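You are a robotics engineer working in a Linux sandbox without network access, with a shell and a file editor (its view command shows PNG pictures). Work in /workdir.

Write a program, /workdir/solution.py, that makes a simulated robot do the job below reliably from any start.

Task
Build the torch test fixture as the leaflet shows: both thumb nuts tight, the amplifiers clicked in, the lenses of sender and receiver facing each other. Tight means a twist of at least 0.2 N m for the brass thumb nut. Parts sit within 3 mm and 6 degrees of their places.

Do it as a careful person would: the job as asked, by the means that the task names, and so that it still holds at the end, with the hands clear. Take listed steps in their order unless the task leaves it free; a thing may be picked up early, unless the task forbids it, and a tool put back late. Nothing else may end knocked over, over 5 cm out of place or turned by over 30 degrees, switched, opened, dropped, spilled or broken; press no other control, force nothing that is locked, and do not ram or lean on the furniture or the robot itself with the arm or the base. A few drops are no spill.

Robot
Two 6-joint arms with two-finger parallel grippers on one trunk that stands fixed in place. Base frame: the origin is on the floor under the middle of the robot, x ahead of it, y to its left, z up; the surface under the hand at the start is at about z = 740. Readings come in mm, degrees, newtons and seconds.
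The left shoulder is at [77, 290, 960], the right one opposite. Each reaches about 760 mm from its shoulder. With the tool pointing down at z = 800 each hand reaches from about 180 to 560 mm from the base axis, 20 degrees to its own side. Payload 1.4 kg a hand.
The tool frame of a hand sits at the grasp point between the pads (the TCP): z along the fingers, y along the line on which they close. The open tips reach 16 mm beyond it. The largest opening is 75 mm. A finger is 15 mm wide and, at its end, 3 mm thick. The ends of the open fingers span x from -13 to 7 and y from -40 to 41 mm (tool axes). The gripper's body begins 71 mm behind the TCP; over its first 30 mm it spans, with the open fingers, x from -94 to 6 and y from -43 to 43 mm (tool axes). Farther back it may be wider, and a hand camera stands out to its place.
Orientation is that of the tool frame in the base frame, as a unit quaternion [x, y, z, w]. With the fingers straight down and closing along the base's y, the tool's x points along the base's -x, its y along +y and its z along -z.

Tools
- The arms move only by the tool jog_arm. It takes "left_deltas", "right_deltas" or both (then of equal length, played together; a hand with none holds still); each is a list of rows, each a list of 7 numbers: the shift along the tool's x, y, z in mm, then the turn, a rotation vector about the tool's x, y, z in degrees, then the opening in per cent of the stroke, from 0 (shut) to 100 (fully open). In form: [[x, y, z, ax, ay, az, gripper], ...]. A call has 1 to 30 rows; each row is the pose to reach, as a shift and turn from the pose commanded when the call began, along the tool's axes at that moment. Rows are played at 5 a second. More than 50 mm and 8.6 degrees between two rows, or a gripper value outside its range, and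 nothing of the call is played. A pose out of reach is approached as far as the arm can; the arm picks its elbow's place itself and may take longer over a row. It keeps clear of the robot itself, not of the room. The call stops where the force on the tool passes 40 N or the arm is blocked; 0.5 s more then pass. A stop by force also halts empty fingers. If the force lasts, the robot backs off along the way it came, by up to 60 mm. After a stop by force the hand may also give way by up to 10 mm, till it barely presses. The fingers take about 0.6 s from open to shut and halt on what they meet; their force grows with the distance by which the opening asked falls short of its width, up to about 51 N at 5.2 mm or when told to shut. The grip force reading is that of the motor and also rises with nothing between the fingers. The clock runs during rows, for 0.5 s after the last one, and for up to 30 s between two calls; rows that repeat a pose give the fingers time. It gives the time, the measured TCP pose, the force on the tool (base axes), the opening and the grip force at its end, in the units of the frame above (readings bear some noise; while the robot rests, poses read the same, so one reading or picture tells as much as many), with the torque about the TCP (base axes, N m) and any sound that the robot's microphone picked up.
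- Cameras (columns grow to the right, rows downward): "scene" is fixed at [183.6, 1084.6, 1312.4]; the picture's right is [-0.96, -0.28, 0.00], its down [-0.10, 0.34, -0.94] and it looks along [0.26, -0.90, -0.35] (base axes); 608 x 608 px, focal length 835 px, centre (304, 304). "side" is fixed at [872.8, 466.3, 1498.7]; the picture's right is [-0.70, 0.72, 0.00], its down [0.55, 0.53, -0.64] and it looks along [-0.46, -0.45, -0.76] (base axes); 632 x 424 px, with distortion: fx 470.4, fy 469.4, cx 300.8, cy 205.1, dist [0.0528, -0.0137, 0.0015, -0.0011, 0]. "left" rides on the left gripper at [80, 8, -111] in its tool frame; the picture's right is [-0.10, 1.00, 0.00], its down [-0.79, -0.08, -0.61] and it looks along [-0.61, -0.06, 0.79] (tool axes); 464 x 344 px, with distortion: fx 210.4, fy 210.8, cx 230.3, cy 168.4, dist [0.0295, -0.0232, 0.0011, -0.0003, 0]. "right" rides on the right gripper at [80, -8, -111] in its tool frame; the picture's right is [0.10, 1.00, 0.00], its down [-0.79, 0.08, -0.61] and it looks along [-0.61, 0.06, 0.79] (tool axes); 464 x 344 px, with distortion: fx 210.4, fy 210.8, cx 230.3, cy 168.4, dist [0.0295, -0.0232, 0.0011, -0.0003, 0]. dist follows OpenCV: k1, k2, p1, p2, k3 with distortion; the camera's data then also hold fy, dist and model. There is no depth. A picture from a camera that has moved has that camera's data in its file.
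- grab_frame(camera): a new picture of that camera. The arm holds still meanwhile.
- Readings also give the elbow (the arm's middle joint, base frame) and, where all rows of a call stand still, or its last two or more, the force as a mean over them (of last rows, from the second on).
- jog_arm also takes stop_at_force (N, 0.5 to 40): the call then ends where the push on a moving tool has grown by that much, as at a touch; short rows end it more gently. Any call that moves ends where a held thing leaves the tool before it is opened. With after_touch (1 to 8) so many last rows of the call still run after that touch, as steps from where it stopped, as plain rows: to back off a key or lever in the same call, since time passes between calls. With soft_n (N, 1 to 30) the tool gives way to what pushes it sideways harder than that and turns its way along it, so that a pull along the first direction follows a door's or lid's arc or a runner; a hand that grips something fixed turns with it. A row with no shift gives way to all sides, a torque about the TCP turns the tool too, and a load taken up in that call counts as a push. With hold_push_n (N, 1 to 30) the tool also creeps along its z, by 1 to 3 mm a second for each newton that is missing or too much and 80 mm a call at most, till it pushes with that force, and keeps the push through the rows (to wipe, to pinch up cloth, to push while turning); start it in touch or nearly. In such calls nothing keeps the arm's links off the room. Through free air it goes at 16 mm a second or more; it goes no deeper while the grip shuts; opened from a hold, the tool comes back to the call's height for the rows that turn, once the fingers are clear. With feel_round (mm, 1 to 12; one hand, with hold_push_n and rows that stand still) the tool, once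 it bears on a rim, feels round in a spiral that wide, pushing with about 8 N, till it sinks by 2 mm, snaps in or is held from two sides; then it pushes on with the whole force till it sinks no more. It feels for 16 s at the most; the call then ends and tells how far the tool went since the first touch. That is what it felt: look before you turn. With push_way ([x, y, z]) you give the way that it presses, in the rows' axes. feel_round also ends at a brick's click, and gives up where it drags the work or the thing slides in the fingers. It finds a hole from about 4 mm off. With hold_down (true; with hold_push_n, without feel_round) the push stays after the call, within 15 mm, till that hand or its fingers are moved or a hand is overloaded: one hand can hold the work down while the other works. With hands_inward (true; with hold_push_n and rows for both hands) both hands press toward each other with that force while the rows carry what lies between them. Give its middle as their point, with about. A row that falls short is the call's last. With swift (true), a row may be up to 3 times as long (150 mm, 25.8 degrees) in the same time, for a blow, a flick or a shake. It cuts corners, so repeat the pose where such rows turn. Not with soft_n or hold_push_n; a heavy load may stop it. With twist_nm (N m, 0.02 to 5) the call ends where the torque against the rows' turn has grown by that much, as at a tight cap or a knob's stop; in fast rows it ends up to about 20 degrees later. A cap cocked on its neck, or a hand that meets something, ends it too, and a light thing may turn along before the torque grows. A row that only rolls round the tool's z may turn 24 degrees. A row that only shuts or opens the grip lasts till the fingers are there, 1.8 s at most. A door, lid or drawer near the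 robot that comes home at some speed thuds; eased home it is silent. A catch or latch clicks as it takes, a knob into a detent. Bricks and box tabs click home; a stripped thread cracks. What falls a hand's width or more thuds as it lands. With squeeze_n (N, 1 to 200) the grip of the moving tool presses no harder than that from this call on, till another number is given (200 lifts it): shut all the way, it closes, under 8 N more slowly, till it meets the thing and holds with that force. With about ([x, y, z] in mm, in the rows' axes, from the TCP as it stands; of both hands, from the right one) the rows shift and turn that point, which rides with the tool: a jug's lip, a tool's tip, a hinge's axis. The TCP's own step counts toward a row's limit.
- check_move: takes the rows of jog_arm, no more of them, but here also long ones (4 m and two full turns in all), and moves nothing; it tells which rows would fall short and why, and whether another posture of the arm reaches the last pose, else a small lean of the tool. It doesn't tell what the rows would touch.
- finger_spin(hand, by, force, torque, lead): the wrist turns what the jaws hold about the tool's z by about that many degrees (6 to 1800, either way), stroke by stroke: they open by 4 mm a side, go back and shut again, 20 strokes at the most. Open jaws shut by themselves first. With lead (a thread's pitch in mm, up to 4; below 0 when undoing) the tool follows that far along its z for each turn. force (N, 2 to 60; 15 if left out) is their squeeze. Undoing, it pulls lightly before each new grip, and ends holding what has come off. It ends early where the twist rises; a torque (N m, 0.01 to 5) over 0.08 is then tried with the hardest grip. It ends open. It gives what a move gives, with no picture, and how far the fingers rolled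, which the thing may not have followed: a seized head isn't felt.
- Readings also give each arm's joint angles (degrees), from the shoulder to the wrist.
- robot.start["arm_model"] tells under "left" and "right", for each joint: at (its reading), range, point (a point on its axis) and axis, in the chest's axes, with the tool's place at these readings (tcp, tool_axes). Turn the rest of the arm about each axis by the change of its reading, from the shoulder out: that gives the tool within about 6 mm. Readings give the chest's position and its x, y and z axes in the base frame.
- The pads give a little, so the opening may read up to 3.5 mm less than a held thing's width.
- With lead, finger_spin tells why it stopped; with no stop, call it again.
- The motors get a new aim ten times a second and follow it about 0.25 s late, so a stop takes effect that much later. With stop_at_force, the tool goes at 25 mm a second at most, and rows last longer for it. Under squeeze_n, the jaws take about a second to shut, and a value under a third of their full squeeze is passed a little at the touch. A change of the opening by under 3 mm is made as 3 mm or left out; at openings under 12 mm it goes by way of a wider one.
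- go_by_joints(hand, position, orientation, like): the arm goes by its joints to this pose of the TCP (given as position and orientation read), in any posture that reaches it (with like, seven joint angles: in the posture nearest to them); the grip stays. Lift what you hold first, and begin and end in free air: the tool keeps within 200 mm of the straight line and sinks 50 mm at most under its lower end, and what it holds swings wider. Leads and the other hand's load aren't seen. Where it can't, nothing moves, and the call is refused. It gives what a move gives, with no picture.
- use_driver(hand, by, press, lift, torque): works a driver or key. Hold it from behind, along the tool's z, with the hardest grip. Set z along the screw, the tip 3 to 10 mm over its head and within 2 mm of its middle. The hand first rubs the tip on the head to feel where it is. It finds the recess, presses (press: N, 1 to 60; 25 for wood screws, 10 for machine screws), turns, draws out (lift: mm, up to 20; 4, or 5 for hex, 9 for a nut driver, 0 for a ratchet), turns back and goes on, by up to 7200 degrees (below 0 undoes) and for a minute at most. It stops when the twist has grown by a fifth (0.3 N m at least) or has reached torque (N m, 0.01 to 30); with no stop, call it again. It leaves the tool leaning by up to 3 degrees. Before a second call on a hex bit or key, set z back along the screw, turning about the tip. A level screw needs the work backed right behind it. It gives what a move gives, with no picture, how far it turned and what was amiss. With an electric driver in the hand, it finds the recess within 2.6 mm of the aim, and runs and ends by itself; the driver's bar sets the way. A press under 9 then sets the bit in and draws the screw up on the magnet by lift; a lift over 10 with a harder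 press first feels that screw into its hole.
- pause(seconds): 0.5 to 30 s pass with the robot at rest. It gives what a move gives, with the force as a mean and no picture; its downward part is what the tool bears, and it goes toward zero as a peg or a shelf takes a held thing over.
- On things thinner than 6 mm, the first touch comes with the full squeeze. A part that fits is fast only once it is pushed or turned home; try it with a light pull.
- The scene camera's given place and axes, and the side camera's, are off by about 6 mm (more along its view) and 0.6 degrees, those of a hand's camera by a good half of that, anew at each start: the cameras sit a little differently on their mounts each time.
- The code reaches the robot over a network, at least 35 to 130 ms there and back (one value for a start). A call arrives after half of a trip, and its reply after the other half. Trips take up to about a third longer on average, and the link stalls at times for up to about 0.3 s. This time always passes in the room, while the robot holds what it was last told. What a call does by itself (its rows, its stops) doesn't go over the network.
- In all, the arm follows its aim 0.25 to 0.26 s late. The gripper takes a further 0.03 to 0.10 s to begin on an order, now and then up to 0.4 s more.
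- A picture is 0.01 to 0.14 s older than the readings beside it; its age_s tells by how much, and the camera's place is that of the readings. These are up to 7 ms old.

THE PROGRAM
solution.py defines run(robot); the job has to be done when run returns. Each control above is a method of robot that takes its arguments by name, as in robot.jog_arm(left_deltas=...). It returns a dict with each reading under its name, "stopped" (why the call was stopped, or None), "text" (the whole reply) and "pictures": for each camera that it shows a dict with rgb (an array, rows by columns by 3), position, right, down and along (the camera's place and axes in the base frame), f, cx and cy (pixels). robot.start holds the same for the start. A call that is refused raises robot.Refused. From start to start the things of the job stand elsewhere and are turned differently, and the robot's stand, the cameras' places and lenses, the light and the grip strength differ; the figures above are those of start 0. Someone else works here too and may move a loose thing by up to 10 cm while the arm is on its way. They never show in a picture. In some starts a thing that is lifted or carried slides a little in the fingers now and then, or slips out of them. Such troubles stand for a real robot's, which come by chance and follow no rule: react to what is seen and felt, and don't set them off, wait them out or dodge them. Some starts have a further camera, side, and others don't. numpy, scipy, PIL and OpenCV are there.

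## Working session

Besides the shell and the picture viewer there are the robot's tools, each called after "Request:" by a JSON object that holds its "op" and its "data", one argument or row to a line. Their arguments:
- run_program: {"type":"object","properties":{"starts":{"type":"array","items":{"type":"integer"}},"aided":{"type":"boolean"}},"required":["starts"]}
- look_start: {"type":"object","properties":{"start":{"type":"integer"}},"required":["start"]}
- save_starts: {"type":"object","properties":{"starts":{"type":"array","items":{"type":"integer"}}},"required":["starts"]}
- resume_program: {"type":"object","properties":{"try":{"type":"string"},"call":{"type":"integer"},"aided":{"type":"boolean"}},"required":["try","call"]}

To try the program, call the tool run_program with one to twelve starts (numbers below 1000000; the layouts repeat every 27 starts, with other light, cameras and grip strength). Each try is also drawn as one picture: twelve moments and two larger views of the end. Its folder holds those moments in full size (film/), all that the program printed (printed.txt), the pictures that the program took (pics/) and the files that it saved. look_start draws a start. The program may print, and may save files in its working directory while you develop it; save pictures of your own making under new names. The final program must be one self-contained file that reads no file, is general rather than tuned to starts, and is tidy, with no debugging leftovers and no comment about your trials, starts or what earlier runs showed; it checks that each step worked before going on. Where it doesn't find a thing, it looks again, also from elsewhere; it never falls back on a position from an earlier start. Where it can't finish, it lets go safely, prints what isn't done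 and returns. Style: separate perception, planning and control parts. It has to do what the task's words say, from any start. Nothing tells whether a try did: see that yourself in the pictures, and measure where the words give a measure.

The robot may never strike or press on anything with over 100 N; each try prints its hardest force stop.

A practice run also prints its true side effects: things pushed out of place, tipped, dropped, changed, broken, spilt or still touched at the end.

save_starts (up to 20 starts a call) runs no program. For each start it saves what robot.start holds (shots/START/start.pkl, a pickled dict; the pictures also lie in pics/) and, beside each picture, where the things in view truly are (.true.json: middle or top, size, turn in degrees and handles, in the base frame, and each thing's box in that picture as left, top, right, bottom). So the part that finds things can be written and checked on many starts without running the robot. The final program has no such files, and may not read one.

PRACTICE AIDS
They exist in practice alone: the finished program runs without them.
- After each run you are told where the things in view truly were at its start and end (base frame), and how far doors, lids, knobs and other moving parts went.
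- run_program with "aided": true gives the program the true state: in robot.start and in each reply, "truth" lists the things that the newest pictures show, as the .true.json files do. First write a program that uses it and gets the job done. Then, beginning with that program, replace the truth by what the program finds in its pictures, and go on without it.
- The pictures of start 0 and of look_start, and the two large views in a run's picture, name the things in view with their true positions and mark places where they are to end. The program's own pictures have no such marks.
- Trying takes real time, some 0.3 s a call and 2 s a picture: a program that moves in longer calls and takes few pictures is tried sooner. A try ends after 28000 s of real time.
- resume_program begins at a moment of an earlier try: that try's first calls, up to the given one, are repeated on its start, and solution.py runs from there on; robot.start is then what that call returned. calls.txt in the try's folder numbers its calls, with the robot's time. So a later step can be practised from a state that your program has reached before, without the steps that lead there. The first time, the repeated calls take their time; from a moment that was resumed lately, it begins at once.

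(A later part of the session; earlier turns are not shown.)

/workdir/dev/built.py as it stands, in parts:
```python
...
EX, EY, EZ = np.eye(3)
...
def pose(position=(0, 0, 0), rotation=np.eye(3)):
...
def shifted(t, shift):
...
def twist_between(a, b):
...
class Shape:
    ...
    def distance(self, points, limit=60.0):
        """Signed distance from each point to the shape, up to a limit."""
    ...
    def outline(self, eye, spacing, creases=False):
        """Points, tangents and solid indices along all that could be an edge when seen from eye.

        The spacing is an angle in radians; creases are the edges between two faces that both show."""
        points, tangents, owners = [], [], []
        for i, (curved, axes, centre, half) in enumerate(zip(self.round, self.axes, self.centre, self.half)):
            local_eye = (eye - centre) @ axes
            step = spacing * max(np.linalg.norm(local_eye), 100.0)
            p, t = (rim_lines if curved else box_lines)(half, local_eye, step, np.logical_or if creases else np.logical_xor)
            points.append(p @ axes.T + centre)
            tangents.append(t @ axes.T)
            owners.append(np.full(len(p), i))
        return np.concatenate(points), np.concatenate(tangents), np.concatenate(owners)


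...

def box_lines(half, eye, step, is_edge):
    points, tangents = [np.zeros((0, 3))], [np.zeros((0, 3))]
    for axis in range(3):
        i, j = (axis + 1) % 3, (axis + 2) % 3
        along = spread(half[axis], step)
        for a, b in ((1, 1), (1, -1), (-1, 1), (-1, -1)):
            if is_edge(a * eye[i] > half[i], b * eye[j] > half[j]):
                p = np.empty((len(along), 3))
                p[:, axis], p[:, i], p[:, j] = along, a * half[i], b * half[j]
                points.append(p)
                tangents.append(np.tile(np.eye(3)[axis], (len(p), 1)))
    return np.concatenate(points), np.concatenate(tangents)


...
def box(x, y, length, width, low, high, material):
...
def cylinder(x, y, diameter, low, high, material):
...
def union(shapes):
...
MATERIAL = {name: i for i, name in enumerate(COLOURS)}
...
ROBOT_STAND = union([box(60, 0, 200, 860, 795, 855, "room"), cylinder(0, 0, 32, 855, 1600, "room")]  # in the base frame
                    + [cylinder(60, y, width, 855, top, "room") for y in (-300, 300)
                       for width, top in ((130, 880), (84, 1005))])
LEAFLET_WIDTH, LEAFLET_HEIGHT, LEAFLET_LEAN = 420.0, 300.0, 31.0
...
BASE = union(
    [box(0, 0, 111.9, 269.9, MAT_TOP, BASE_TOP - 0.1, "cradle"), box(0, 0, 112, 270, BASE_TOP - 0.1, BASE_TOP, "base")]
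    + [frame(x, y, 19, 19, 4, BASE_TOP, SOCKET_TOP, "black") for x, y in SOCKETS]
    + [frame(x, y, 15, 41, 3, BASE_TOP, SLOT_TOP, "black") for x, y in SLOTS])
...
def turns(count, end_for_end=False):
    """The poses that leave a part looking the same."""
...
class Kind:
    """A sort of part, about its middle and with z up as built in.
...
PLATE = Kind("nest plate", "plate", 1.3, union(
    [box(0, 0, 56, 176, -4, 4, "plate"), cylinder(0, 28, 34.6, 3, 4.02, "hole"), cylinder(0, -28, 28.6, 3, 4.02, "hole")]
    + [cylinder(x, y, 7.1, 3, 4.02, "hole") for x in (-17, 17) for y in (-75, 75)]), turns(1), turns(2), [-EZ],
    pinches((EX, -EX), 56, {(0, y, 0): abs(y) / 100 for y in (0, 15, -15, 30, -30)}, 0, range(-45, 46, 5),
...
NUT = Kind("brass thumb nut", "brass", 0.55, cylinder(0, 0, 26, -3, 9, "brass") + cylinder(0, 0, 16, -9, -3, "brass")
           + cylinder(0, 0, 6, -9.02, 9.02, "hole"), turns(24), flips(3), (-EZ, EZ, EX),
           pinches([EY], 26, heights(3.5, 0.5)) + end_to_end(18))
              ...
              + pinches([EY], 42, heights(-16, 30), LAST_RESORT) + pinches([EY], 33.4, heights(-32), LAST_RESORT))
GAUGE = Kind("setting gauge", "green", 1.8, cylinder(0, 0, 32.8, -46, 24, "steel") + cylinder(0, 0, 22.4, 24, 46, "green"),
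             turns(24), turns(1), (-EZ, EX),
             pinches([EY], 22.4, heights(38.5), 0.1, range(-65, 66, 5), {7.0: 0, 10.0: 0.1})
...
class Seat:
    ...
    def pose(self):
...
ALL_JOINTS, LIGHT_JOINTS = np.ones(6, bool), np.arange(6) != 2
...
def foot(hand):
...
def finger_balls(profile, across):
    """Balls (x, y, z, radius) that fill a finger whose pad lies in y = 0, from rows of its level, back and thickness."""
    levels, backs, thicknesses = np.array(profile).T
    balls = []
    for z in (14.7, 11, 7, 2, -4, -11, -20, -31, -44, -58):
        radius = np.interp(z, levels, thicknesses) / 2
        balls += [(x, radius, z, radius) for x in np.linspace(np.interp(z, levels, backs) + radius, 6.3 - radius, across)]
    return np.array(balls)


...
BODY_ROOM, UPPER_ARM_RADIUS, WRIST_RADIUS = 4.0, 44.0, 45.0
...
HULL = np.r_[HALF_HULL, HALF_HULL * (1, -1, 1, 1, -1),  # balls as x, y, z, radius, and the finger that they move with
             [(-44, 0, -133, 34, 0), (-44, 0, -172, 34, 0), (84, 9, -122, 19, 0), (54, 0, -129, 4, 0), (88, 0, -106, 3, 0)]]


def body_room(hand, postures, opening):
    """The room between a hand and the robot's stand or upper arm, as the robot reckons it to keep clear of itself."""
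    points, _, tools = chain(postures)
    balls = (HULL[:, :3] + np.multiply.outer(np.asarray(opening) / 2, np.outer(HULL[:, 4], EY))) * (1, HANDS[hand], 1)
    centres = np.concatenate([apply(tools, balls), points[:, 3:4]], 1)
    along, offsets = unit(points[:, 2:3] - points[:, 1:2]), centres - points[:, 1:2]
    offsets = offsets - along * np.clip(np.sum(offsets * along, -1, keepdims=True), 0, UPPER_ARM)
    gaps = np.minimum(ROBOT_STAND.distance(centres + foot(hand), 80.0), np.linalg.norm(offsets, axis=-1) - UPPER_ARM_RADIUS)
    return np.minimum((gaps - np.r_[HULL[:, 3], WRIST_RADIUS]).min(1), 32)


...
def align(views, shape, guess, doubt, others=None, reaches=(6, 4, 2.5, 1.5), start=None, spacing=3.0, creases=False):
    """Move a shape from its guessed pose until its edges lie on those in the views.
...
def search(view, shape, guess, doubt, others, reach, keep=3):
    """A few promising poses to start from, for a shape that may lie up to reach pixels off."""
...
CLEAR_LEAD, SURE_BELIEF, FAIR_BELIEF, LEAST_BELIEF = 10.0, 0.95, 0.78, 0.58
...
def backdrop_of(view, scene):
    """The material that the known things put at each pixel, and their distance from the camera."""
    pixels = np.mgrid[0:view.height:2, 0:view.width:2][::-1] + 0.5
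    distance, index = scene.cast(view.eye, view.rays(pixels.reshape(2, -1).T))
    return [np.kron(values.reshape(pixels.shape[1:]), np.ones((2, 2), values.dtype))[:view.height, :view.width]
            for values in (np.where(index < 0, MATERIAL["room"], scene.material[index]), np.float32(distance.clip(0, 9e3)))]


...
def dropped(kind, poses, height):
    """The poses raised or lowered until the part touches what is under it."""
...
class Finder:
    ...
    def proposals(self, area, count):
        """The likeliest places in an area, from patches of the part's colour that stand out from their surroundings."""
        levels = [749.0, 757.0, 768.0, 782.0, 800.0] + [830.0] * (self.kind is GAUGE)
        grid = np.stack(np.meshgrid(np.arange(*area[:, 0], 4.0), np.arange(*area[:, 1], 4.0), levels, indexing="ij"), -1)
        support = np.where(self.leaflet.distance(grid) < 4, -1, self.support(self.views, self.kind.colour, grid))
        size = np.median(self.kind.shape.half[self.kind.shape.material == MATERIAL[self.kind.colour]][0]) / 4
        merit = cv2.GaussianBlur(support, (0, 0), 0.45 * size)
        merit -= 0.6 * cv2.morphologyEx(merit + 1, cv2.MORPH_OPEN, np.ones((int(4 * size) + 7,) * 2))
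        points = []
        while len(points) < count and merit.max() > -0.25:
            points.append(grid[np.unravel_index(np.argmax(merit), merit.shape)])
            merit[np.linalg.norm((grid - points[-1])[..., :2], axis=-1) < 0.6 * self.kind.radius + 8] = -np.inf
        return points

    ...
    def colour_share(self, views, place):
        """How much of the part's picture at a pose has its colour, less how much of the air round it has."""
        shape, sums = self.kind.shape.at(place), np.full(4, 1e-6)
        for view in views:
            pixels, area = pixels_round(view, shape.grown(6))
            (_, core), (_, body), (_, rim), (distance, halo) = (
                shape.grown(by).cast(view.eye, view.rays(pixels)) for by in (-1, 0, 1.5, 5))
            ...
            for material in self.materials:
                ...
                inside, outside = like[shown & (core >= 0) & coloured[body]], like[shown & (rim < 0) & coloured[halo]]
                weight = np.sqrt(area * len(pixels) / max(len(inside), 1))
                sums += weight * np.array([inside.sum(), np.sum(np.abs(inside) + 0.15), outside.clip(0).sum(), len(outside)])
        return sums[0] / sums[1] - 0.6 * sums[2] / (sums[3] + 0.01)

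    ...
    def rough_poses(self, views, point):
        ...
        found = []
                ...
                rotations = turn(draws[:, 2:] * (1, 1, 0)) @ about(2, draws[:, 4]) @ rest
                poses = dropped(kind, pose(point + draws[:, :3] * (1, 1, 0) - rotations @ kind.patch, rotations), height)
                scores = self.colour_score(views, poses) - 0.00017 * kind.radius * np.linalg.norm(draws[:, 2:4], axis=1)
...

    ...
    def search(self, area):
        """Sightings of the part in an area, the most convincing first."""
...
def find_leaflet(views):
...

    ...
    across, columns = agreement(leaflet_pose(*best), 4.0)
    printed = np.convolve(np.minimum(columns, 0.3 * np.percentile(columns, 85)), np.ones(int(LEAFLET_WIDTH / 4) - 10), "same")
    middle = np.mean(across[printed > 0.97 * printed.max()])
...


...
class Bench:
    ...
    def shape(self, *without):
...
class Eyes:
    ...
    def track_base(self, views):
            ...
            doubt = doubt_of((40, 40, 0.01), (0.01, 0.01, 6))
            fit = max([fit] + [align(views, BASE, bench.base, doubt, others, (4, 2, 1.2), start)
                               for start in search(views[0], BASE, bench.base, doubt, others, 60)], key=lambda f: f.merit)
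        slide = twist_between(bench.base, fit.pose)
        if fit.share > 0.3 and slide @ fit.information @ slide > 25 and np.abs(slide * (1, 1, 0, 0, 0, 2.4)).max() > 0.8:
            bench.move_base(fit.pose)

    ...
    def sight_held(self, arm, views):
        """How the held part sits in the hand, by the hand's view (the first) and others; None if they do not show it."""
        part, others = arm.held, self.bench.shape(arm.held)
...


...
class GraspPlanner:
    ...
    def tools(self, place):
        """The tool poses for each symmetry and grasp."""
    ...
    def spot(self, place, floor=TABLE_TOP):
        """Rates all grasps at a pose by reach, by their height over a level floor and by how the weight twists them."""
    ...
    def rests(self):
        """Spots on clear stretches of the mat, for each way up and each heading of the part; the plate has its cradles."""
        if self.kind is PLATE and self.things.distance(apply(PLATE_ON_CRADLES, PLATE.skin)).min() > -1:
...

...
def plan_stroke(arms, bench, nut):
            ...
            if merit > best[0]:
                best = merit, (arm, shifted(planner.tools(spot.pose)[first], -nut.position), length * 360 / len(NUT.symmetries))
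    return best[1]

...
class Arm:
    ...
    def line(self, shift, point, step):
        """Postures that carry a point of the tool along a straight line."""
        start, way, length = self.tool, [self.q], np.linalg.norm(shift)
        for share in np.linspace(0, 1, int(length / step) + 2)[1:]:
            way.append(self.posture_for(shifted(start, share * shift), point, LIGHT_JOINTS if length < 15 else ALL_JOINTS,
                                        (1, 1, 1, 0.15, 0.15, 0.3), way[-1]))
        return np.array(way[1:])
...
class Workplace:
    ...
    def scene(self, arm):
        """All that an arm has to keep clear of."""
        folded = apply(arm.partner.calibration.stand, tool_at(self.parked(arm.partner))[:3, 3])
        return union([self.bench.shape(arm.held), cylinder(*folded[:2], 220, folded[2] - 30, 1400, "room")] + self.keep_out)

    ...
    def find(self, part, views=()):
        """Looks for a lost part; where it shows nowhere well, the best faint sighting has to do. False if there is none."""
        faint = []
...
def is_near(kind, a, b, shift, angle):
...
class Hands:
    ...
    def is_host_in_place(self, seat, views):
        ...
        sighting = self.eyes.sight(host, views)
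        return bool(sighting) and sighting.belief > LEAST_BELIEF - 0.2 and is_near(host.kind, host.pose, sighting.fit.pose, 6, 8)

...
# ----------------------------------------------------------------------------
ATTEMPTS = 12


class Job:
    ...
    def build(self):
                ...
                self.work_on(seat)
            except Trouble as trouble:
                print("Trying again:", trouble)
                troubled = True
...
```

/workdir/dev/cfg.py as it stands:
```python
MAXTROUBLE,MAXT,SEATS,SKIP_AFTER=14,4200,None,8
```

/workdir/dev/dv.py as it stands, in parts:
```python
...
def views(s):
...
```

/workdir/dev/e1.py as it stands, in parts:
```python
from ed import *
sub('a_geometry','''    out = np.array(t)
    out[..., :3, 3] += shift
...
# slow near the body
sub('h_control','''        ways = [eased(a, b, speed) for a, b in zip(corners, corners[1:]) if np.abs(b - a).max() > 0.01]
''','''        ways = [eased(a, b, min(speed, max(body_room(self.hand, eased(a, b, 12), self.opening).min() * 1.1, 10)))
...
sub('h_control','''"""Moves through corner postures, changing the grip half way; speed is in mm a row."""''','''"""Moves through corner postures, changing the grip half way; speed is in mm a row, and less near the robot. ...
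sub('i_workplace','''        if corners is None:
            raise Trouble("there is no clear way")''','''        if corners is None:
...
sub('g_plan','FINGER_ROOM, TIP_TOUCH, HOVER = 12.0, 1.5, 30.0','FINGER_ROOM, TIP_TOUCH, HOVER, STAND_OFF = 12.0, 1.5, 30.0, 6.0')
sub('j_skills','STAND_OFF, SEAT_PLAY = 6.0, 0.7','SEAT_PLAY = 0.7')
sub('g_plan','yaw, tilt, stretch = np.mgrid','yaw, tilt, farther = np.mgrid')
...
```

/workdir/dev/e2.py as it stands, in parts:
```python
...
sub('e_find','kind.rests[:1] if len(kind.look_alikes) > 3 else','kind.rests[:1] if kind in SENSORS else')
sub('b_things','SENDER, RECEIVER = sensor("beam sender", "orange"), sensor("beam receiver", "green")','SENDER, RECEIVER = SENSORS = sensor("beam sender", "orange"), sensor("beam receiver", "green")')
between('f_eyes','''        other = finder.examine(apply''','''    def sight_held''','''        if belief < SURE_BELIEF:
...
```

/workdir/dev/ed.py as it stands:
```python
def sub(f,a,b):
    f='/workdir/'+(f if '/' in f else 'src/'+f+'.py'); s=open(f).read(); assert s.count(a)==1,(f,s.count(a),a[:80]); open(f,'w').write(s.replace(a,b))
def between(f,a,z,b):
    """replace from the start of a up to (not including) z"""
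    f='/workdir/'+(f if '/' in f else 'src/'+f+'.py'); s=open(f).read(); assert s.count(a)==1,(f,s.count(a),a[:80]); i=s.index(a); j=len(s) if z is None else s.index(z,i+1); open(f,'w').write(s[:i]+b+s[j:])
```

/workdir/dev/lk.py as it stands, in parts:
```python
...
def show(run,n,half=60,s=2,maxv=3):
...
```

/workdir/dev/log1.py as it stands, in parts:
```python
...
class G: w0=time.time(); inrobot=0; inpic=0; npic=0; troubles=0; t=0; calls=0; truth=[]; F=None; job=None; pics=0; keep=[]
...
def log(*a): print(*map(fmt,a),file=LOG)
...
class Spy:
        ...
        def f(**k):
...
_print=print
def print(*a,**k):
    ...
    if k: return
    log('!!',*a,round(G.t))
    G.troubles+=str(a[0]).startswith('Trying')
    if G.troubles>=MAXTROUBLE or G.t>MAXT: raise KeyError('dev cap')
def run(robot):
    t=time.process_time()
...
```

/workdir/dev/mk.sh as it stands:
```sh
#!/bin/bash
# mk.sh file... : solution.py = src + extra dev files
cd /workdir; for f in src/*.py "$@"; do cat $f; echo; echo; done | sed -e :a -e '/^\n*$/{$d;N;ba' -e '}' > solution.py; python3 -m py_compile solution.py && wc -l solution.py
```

```bash
cd /workdir/dev; python3 - <<'E'
from ed import *
sub('a_geometry','''        points, tangents, owners = [], [], []
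        for i,''','''        points, tangents, owners, is_edge = [], [], [], np.logical_or if creases else np.logical_xor
        for i,''')
sub('a_geometry','step, np.logical_or if creases else np.logical_xor)','step, is_edge)')
sub('b_things','''    [box(0, 0, 56, 176, -4, 4, "plate"), cylinder(0, 28, 34.6, 3, 4.02, "hole"), cylinder(0, -28, 28.6, 3, 4.02, "hole")]
''','''    [box(0, 0, 56, 176, -4, 4, "plate")]
    + [cylinder(0, y, diameter, 3, 4.02, "hole") for y, diameter in ((28, 34.6), (-28, 28.6))]
''')
sub('b_things','''GAUGE = Kind("setting gauge", "green", 1.8, cylinder(0, 0, 32.8, -46, 24, "steel") + cylinder(0, 0, 22.4, 24, 46, "green"),
             turns(24), turns(1), (-EZ, EX),''','''GAUGE = Kind("setting gauge", "green", 1.8, cylinder(0, 0, 32.8, -46, 24, "steel")
             + cylinder(0, 0, 22.4, 24, 46, "green"), turns(24), turns(1), (-EZ, EX),''')
sub('c_arm','"""Balls (x, y, z, radius) that fill a finger whose pad lies in y = 0, from rows of its level, back and thickness."""','"""Balls (x, y, z, radius) that fill a finger whose pad lies in y = 0, from rows of level, back and thickness."""')
sub('c_arm','''        radius = np.interp(z, levels, thicknesses) / 2
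        balls += [(x, radius, z, radius) for x in np.linspace(np.interp(z, levels, backs) + radius, 6.3 - radius, across)]''','''        radius, back = np.interp(z, levels, thicknesses) / 2, np.interp(z, levels, backs)
        balls += [(x, radius, z, radius) for x in np.linspace(back + radius, 6.3 - radius, across)]''')
sub('c_arm','''             [(-44, 0, -133, 34, 0), (-44, 0, -172, 34, 0), (84, 9, -122, 19, 0), (54, 0, -129, 4, 0), (88, 0, -106, 3, 0)]]''','''             [(-44, 0, -133, 34, 0), (-44, 0, -172, 34, 0), (84, 9, -122, 19, 0), (54, 0, -129, 4, 0),
              (88, 0, -106, 3, 0)]]''')
sub('c_arm','''    gaps = np.minimum(ROBOT_STAND.distance(centres + foot(hand), 80.0), np.linalg.norm(offsets, axis=-1) - UPPER_ARM_RADIUS)''','''    gaps = np.minimum(ROBOT_STAND.distance(centres + foot(hand), 80.0),
                      np.linalg.norm(offsets, axis=-1) - UPPER_ARM_RADIUS)''')
sub('e_find','''    return [np.kron(values.reshape(pixels.shape[1:]), np.ones((2, 2), values.dtype))[:view.height, :view.width]
            for values in (np.where(index < 0, MATERIAL["room"], scene.material[index]), np.float32(distance.clip(0, 9e3)))]''','''    materials = np.where(index < 0, MATERIAL["room"], scene.material[index])
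    return [np.kron(values.reshape(pixels.shape[1:]), np.ones((2, 2), values.dtype))[:view.height, :view.width]
            for values in (materials, np.float32(distance.clip(0, 9e3)))]''')
sub('e_find','''        grid = np.stack(np.meshgrid(np.arange(*area[:, 0], 4.0), np.arange(*area[:, 1], 4.0), levels, indexing="ij"), -1)''','''        grid = np.stack(np.meshgrid(*(np.arange(*ends, 4.0) for ends in area.T), levels, indexing="ij"), -1)''')
sub('e_find','''                weight = np.sqrt(area * len(pixels) / max(len(inside), 1))
                sums += weight * np.array([inside.sum(), np.sum(np.abs(inside) + 0.15), outside.clip(0).sum(), len(outside)])''','''                counts = np.array([inside.sum(), np.sum(np.abs(inside) + 0.15), outside.clip(0).sum(), len(outside)])
                sums += counts * np.sqrt(area * len(pixels) / max(len(inside), 1))''')
sub('e_find','''                poses = dropped(kind, pose(point + draws[:, :3] * (1, 1, 0) - rotations @ kind.patch, rotations), height)''','''                centres = point + draws[:, :3] * (1, 1, 0) - rotations @ kind.patch
                poses = dropped(kind, pose(centres, rotations), height)''')
sub('e_find','''    printed = np.convolve(np.minimum(columns, 0.3 * np.percentile(columns, 85)), np.ones(int(LEAFLET_WIDTH / 4) - 10), "same")''','''    inked = np.minimum(columns, 0.3 * np.percentile(columns, 85))
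    printed = np.convolve(inked, np.ones(int(LEAFLET_WIDTH / 4) - 10), "same")''')
sub('f_eyes','''            fit = max([fit] + [align(views, BASE, bench.base, doubt, others, (4, 2, 1.2), start)
                               for start in search(views[0], BASE, bench.base, doubt, others, 60)], key=lambda f: f.merit)
        slide = twist_between(bench.base, fit.pose)
        if fit.share > 0.3 and slide @ fit.information @ slide > 25 and np.abs(slide * (1, 1, 0, 0, 0, 2.4)).max() > 0.8:
''','''            starts = search(views[0], BASE, bench.base, doubt, others, 60)
            fit = max([fit] + [align(views, BASE, bench.base, doubt, others, (4, 2, 1.2), start) for start in starts],
                      key=lambda f: f.merit)
        slide = twist_between(bench.base, fit.pose)
        has_slid = slide @ fit.information @ slide > 25 and np.abs(slide * (1, 1, 0, 0, 0, 2.4)).max() > 0.8
        if fit.share > 0.3 and has_slid:
''')
sub('f_eyes','"""How the held part sits in the hand, by the hand\'s view (the first) and others; None if they do not show it."""','"""How the held part sits in the hand, by the hand\'s view (the first) and others; None if it does not show."""')
sub('g_plan','"""Spots on clear stretches of the mat, for each way up and each heading of the part; the plate has its cradles."""','"""Spots on clear stretches of the mat, for each way up and heading of the part; the plate has its cradles."""')
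sub('g_plan','''                best = merit, (arm, shifted(planner.tools(spot.pose)[first], -nut.position), length * 360 / len(NUT.symmetries))''','''                grasp = shifted(planner.tools(spot.pose)[first], -nut.position)
                best = merit, (arm, grasp, length * 360 / len(NUT.symmetries))''')
sub('h_control','''        start, way, length = self.tool, [self.q], np.linalg.norm(shift)
''','''        start, way, length = self.tool, [self.q], np.linalg.norm(shift)
        free, weights = LIGHT_JOINTS if length < 15 else ALL_JOINTS, (1, 1, 1, 0.15, 0.15, 0.3)
''')
sub('h_control','''point, LIGHT_JOINTS if length < 15 else ALL_JOINTS,
                                        (1, 1, 1, 0.15, 0.15, 0.3), way[-1]))''','''point, free, weights, way[-1]))''')
sub('i_workplace','''        return union([self.bench.shape(arm.held), cylinder(*folded[:2], 220, folded[2] - 30, 1400, "room")] + self.keep_out)''','''        partner = cylinder(*folded[:2], 220, folded[2] - 30, 1400, "room")
        return union([self.bench.shape(arm.held), partner] + self.keep_out)''')
sub('i_workplace','"""Looks for a lost part; where it shows nowhere well, the best faint sighting has to do. False if there is none."""','"""Whether a lost part can be found; where it shows nowhere well, the best faint sighting has to do."""')
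sub('j_skills','''        return bool(sighting) and sighting.belief > LEAST_BELIEF - 0.2 and is_near(host.kind, host.pose, sighting.fit.pose, 6, 8)''','''        is_seen = bool(sighting) and sighting.belief > LEAST_BELIEF - 0.2
        return is_seen and is_near(host.kind, host.pose, sighting.fit.pose, 6, 8)''')
sub('k_job','ATTEMPTS = 12\n','ATTEMPTS = 16\nSETBACKS = (Trouble, ValueError, cv2.error)  # a fit to a poor view can fail in its arithmetic\n')
sub('k_job','''            except Trouble as trouble:
                print("Trying again:", trouble)''','''            except SETBACKS as trouble:
                print("Trying again:", trouble)''')
sub('k_job','''    except Trouble as trouble:
        print("Stopping:", trouble)''','''    except SETBACKS as trouble:
        print("Stopping:", trouble)''')
sub('k_job','''    except Trouble as trouble:
        print("Could not clear away:", trouble)''','''    except SETBACKS as trouble:
        print("Could not clear away:", trouble)''')
E
cd ..; awk 'length>120 {print FILENAME":"FNR": "length}' src/*.py; dev/mk.sh dev/log1.py dev/cfg.py; sed -n 140,160p dev/log1.py
```

```text
2858 solution.py
def run(robot):
    t=time.process_time()
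    try: _run(Spy(robot))
    except Exception as e: log(traceback.format_exc()[-900:] if 'dev cap' not in str(e) else 'CAP'); _print('CRASH' if 'dev cap' not in str(e) else 'CAP')
    pickle.dump(G.moves,open('moves.pkl','wb')); log('END',G.t,'calls',G.calls,clocks())
```

```bash
cd /workdir/dev; python3 - <<'E'
from ed import *
sub('dev/log1.py',"    log('!!',*a,round(G.t))\n","    log('!!',*a,round(G.t))\n    import sys; e=sys.exc_info()[1]\n    if e is not None and not isinstance(e,Trouble): log('BUG',traceback.format_exc()[-900:]); _print('BUG')\n")
E
sleep 560; cat vj.out
```

```text
(no output)
```

```bash
cd /workdir/dev; for i in $(seq 56); do [ -s vj.out ] && break; sleep 10; done; cat vj.out
```

```text
 0  bu:25 bu:30 bu:25 bu:30 pl:40 nu:25/135 nu:60/75 am3(c8w40):30 am3(c8w40):25 ne:35 ho:35 ga:45 po:30 po:50 re3(c8w26):30 se2(c7w31):60 t=58
 1  EARLY-nut[ 90. 123.] bu:25 bu:40 bu:35 bu2:30 pl:45 nu:35/105 nu:30/120 am2(c6w40):20 am3(c8w40):25 ne:30 ho:45 ga:40 po2:30 po:45 re:30 se:15 t=51
 2  bu:5 bu:20 bu:15 bu:10 pl:15 nu:20/195 nu2(c6w26):50/195 am2:0 CLEAR-gaug CLEAR-post am3(c8w40):10 ne:10 ho2(c6w42):50 ga:25 po:10 po:5 re:15 se:0 t=80
 3  bu:20 bu:20 bu:15 bu:35 pl:35 nu:15/195 nu:40/150 am2(c6w40):15 am3(c7w40):10 ne:25 ho:25 ga:30 po:20 po:15 re:15 se:5 t=42
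 4  bu:5 bu:45 bu2(c6w16):40 bu2(c7w16):40 pl:0 nu:0/195 nu:0/195 am2:0 am3(c8w40):0 ne:0 ho:5 ga:20 po:20 po:15 re:30 se2:35 t=96
 5  bu:0 bu:5 bu:0 bu:15 pl:5 nu:25/195 nu2(c7w26):45/195 am3(c7w40):0 am3(c7w40):0 ne:5 ho:5 ga:30 po:5 po:5 re:5 se:10 t=78
 6  bu:0 bu:0 bu:5 bu2(c6w16):55 pl:0 nu:0/195 nu2(c6w26):40/195 am2(c7w40):10 am3(c7w40):0 ne:10 ho:0 ga2(c7w33):45 po:15 po2:50 re:30 se3(c6w25):0 t=115
 7  bu:0 bu:25 bu:25 bu:25 pl:25 nu:20/150 nu:10/195 am2:10 CLEAR-post am3(c8w40):20 ne:5 ho:30 ga:35 po:15 po:5 re3(c7w26):15 se:0 t=68
 8  bu:20 bu:20 bu:15 bu:30 pl:30 nu:15/195 nu:25/120 am3(c7w40):15 am3(c7w40):5 ne:25 ho:25 ga2(c7w33):50 po:20 g3.1 SKEW13 po2(c7w66):50 re:20 se2(c6w31):55 t=65
 9  bu:20 bu:15 bu:10 bu2(c6w16):50 pl:20 nu:10/195 nu3(c10w26):50/120 am:35 am3(c7w40):0 ne:20 ho:15 ga:40 po:30 po:15 re2:30 se:20 t=71
10  bu:30 bu:35 bu:25 bu2(c6w16):35 pl:40 nu:30/135 nu:45/105 am3(c8w40):25 am3(c8w40):25 ne:35 ho:35 ga:50 po:30 po:20 re:30 se2:20 t=52
11  bu:0 bu:5 bu:0 bu:20 pl:5 nu:0/195 nu:10/180 am3(c7w40):0 am3(c7w40):0 ne:25 ho:10 ga:30 po:20 po:5 re:30 se2(c6w31):5 t=58
12  EARLY-post[94. 71.] bu:30 bu:25 bu:20 bu:40 pl:25 nu:20/150 nu2(c6w26):60/90 am3(c8w40):20 am3(c8w40):10 ne:30 g2.7 ho2(c8w33):50 ga:35 po:35 po:40 re:35 se:20 t=52
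13  bu:30 bu:30 bu:35 bu2(c7w16):50 pl(c6w56):45 nu:25/135 nu:35/105 am3(c8w40):25 am2(c7w40):35 ne:35 ho:35 ga:45 po:30 ginf SKEW26 po:45 re:30 se:20 t=48
14  bu:20 bu:15 bu:10 bu:25 pl:15 nu:10/195 nu:20/135 am2(c6w40):0 am3(c7w40):0 ne:5 ho2(c6w42):50 ga:25 po:35 po:60 re:35 se:20 t=48
15  bu:20 bu:20 bu:15 bu:35 pl:30 nu:15/195 nu:35/120 am2(c6w40):20 am3(c7w40):5 ne:25 ho2(c6w42):50 ga2:30 po:20 po:10 re:25 se2:50 t=60
16  bu:30 bu:30 bu:25 bu:50 pl:40 nu:25/135 nu:35/105 am2(c6w40):25 am3(c8w40):25 ne:40 ho:35 ga:50 po:30 po:20 re:35 se:15 t=38
17  bu:25 bu:30 bu:25 bu2(c6w16):50 pl(c6w56):40 nu:25/135 nu2(c7w26):60/105 am3(c8w40):25 g2.7 am3(c12w27):25 ne:35 ho:35 ga:45 po:30 po:15 re2(c6w26):60 se2:35 t=79
18  bu:30 bu:25 bu:20 bu2(c6w16):35 pl:45 nu:20/165 nu:35/105 am3(c8w40):15 am3(c8w40):5 ne:25 ho:30 ga2(c7w33):50 po:45 po:30 re2:45 se:30 t=47
19  bu:20 bu:35 bu:30 bu:45 pl:45 nu:30/120 nu:50/120 am2(c6w40):15 am3(c9w40):25 ne:30 ho:40 ga:40 po:30 po:45 re:25 se2:35 t=42
20  bu:0 bu:5 bu:0 bu2(c7w16):50 pl:0 nu:5/195 nu2(c6w26):50/195 am3(c7w40):0 am3(c7w40):0 ne:10 ho:5 ga:15 po:25 po:15 re2:25 se2:35 t=91
21  bu:15 bu:15 bu:10 bu2(c6w16):40 pl:10 nu:10/195 nu:25/135 am2:5 am2(c7w40):10 ne:5 ho:15 ga:20 po:30 po:25 re:40 se2:50 t=69
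22  bu:20 bu:45 bu2(c6w16):40 bu2(c7w16):50 pl:10 nu:5/195 nu:25/150 am3(c8w40):0 am3(c8w40):0 ne:15 ho:5 ga:40 po:15 po:5 re:10 se:0 t=104
23  bu:25 bu:35 bu:30 bu:50 pl:40 nu:30/105 nu:50/105 am2(c6w40):25 am3(c8w40):25 ne:35 ho:55 ga2(c7w33):50 po:30 po:15 re2:30 se:20 t=39
24  bu:5 bu:5 bu:15 bu:0 pl:5 nu:0/195 nu2(c6w26):50/195 am3(c8w40):0 g2.0 am3(c9w27):0 ne:0 ho:0 ga:20 po:10 po:0 re:10 se2(c6w25):35 t=89
25  bu:10 bu:15 bu:0 CLEAR-nest bu2(c7w16):55 pl:20 nu:10/195 nu:20/195 am2(c6w40):10 am2(c6w40):0 ne:20 ho:15 ga:35 po:15 po:10 re:5 se:60 t=89
26  bu:35 bu:35 bu:25 bu:45 pl:35 nu:25/120 nu:45/75 am2(c6w40):25 am3(c9w40):25 ne:35 g2.1 ho2(c7w33):50 ga:50 po:50 g1.9 po:55 re3(c9w26):50 se2(c6w25):40 t=61
```

```bash
cd /workdir; dev/mk.sh dev/log1.py dev/cfg.py; cp -r src bak/src_1605; cat dev/cfg.py
```

```text
2860 solution.py
MAXTROUBLE,MAXT,SEATS,SKIP_AFTER=14,4200,None,8
```

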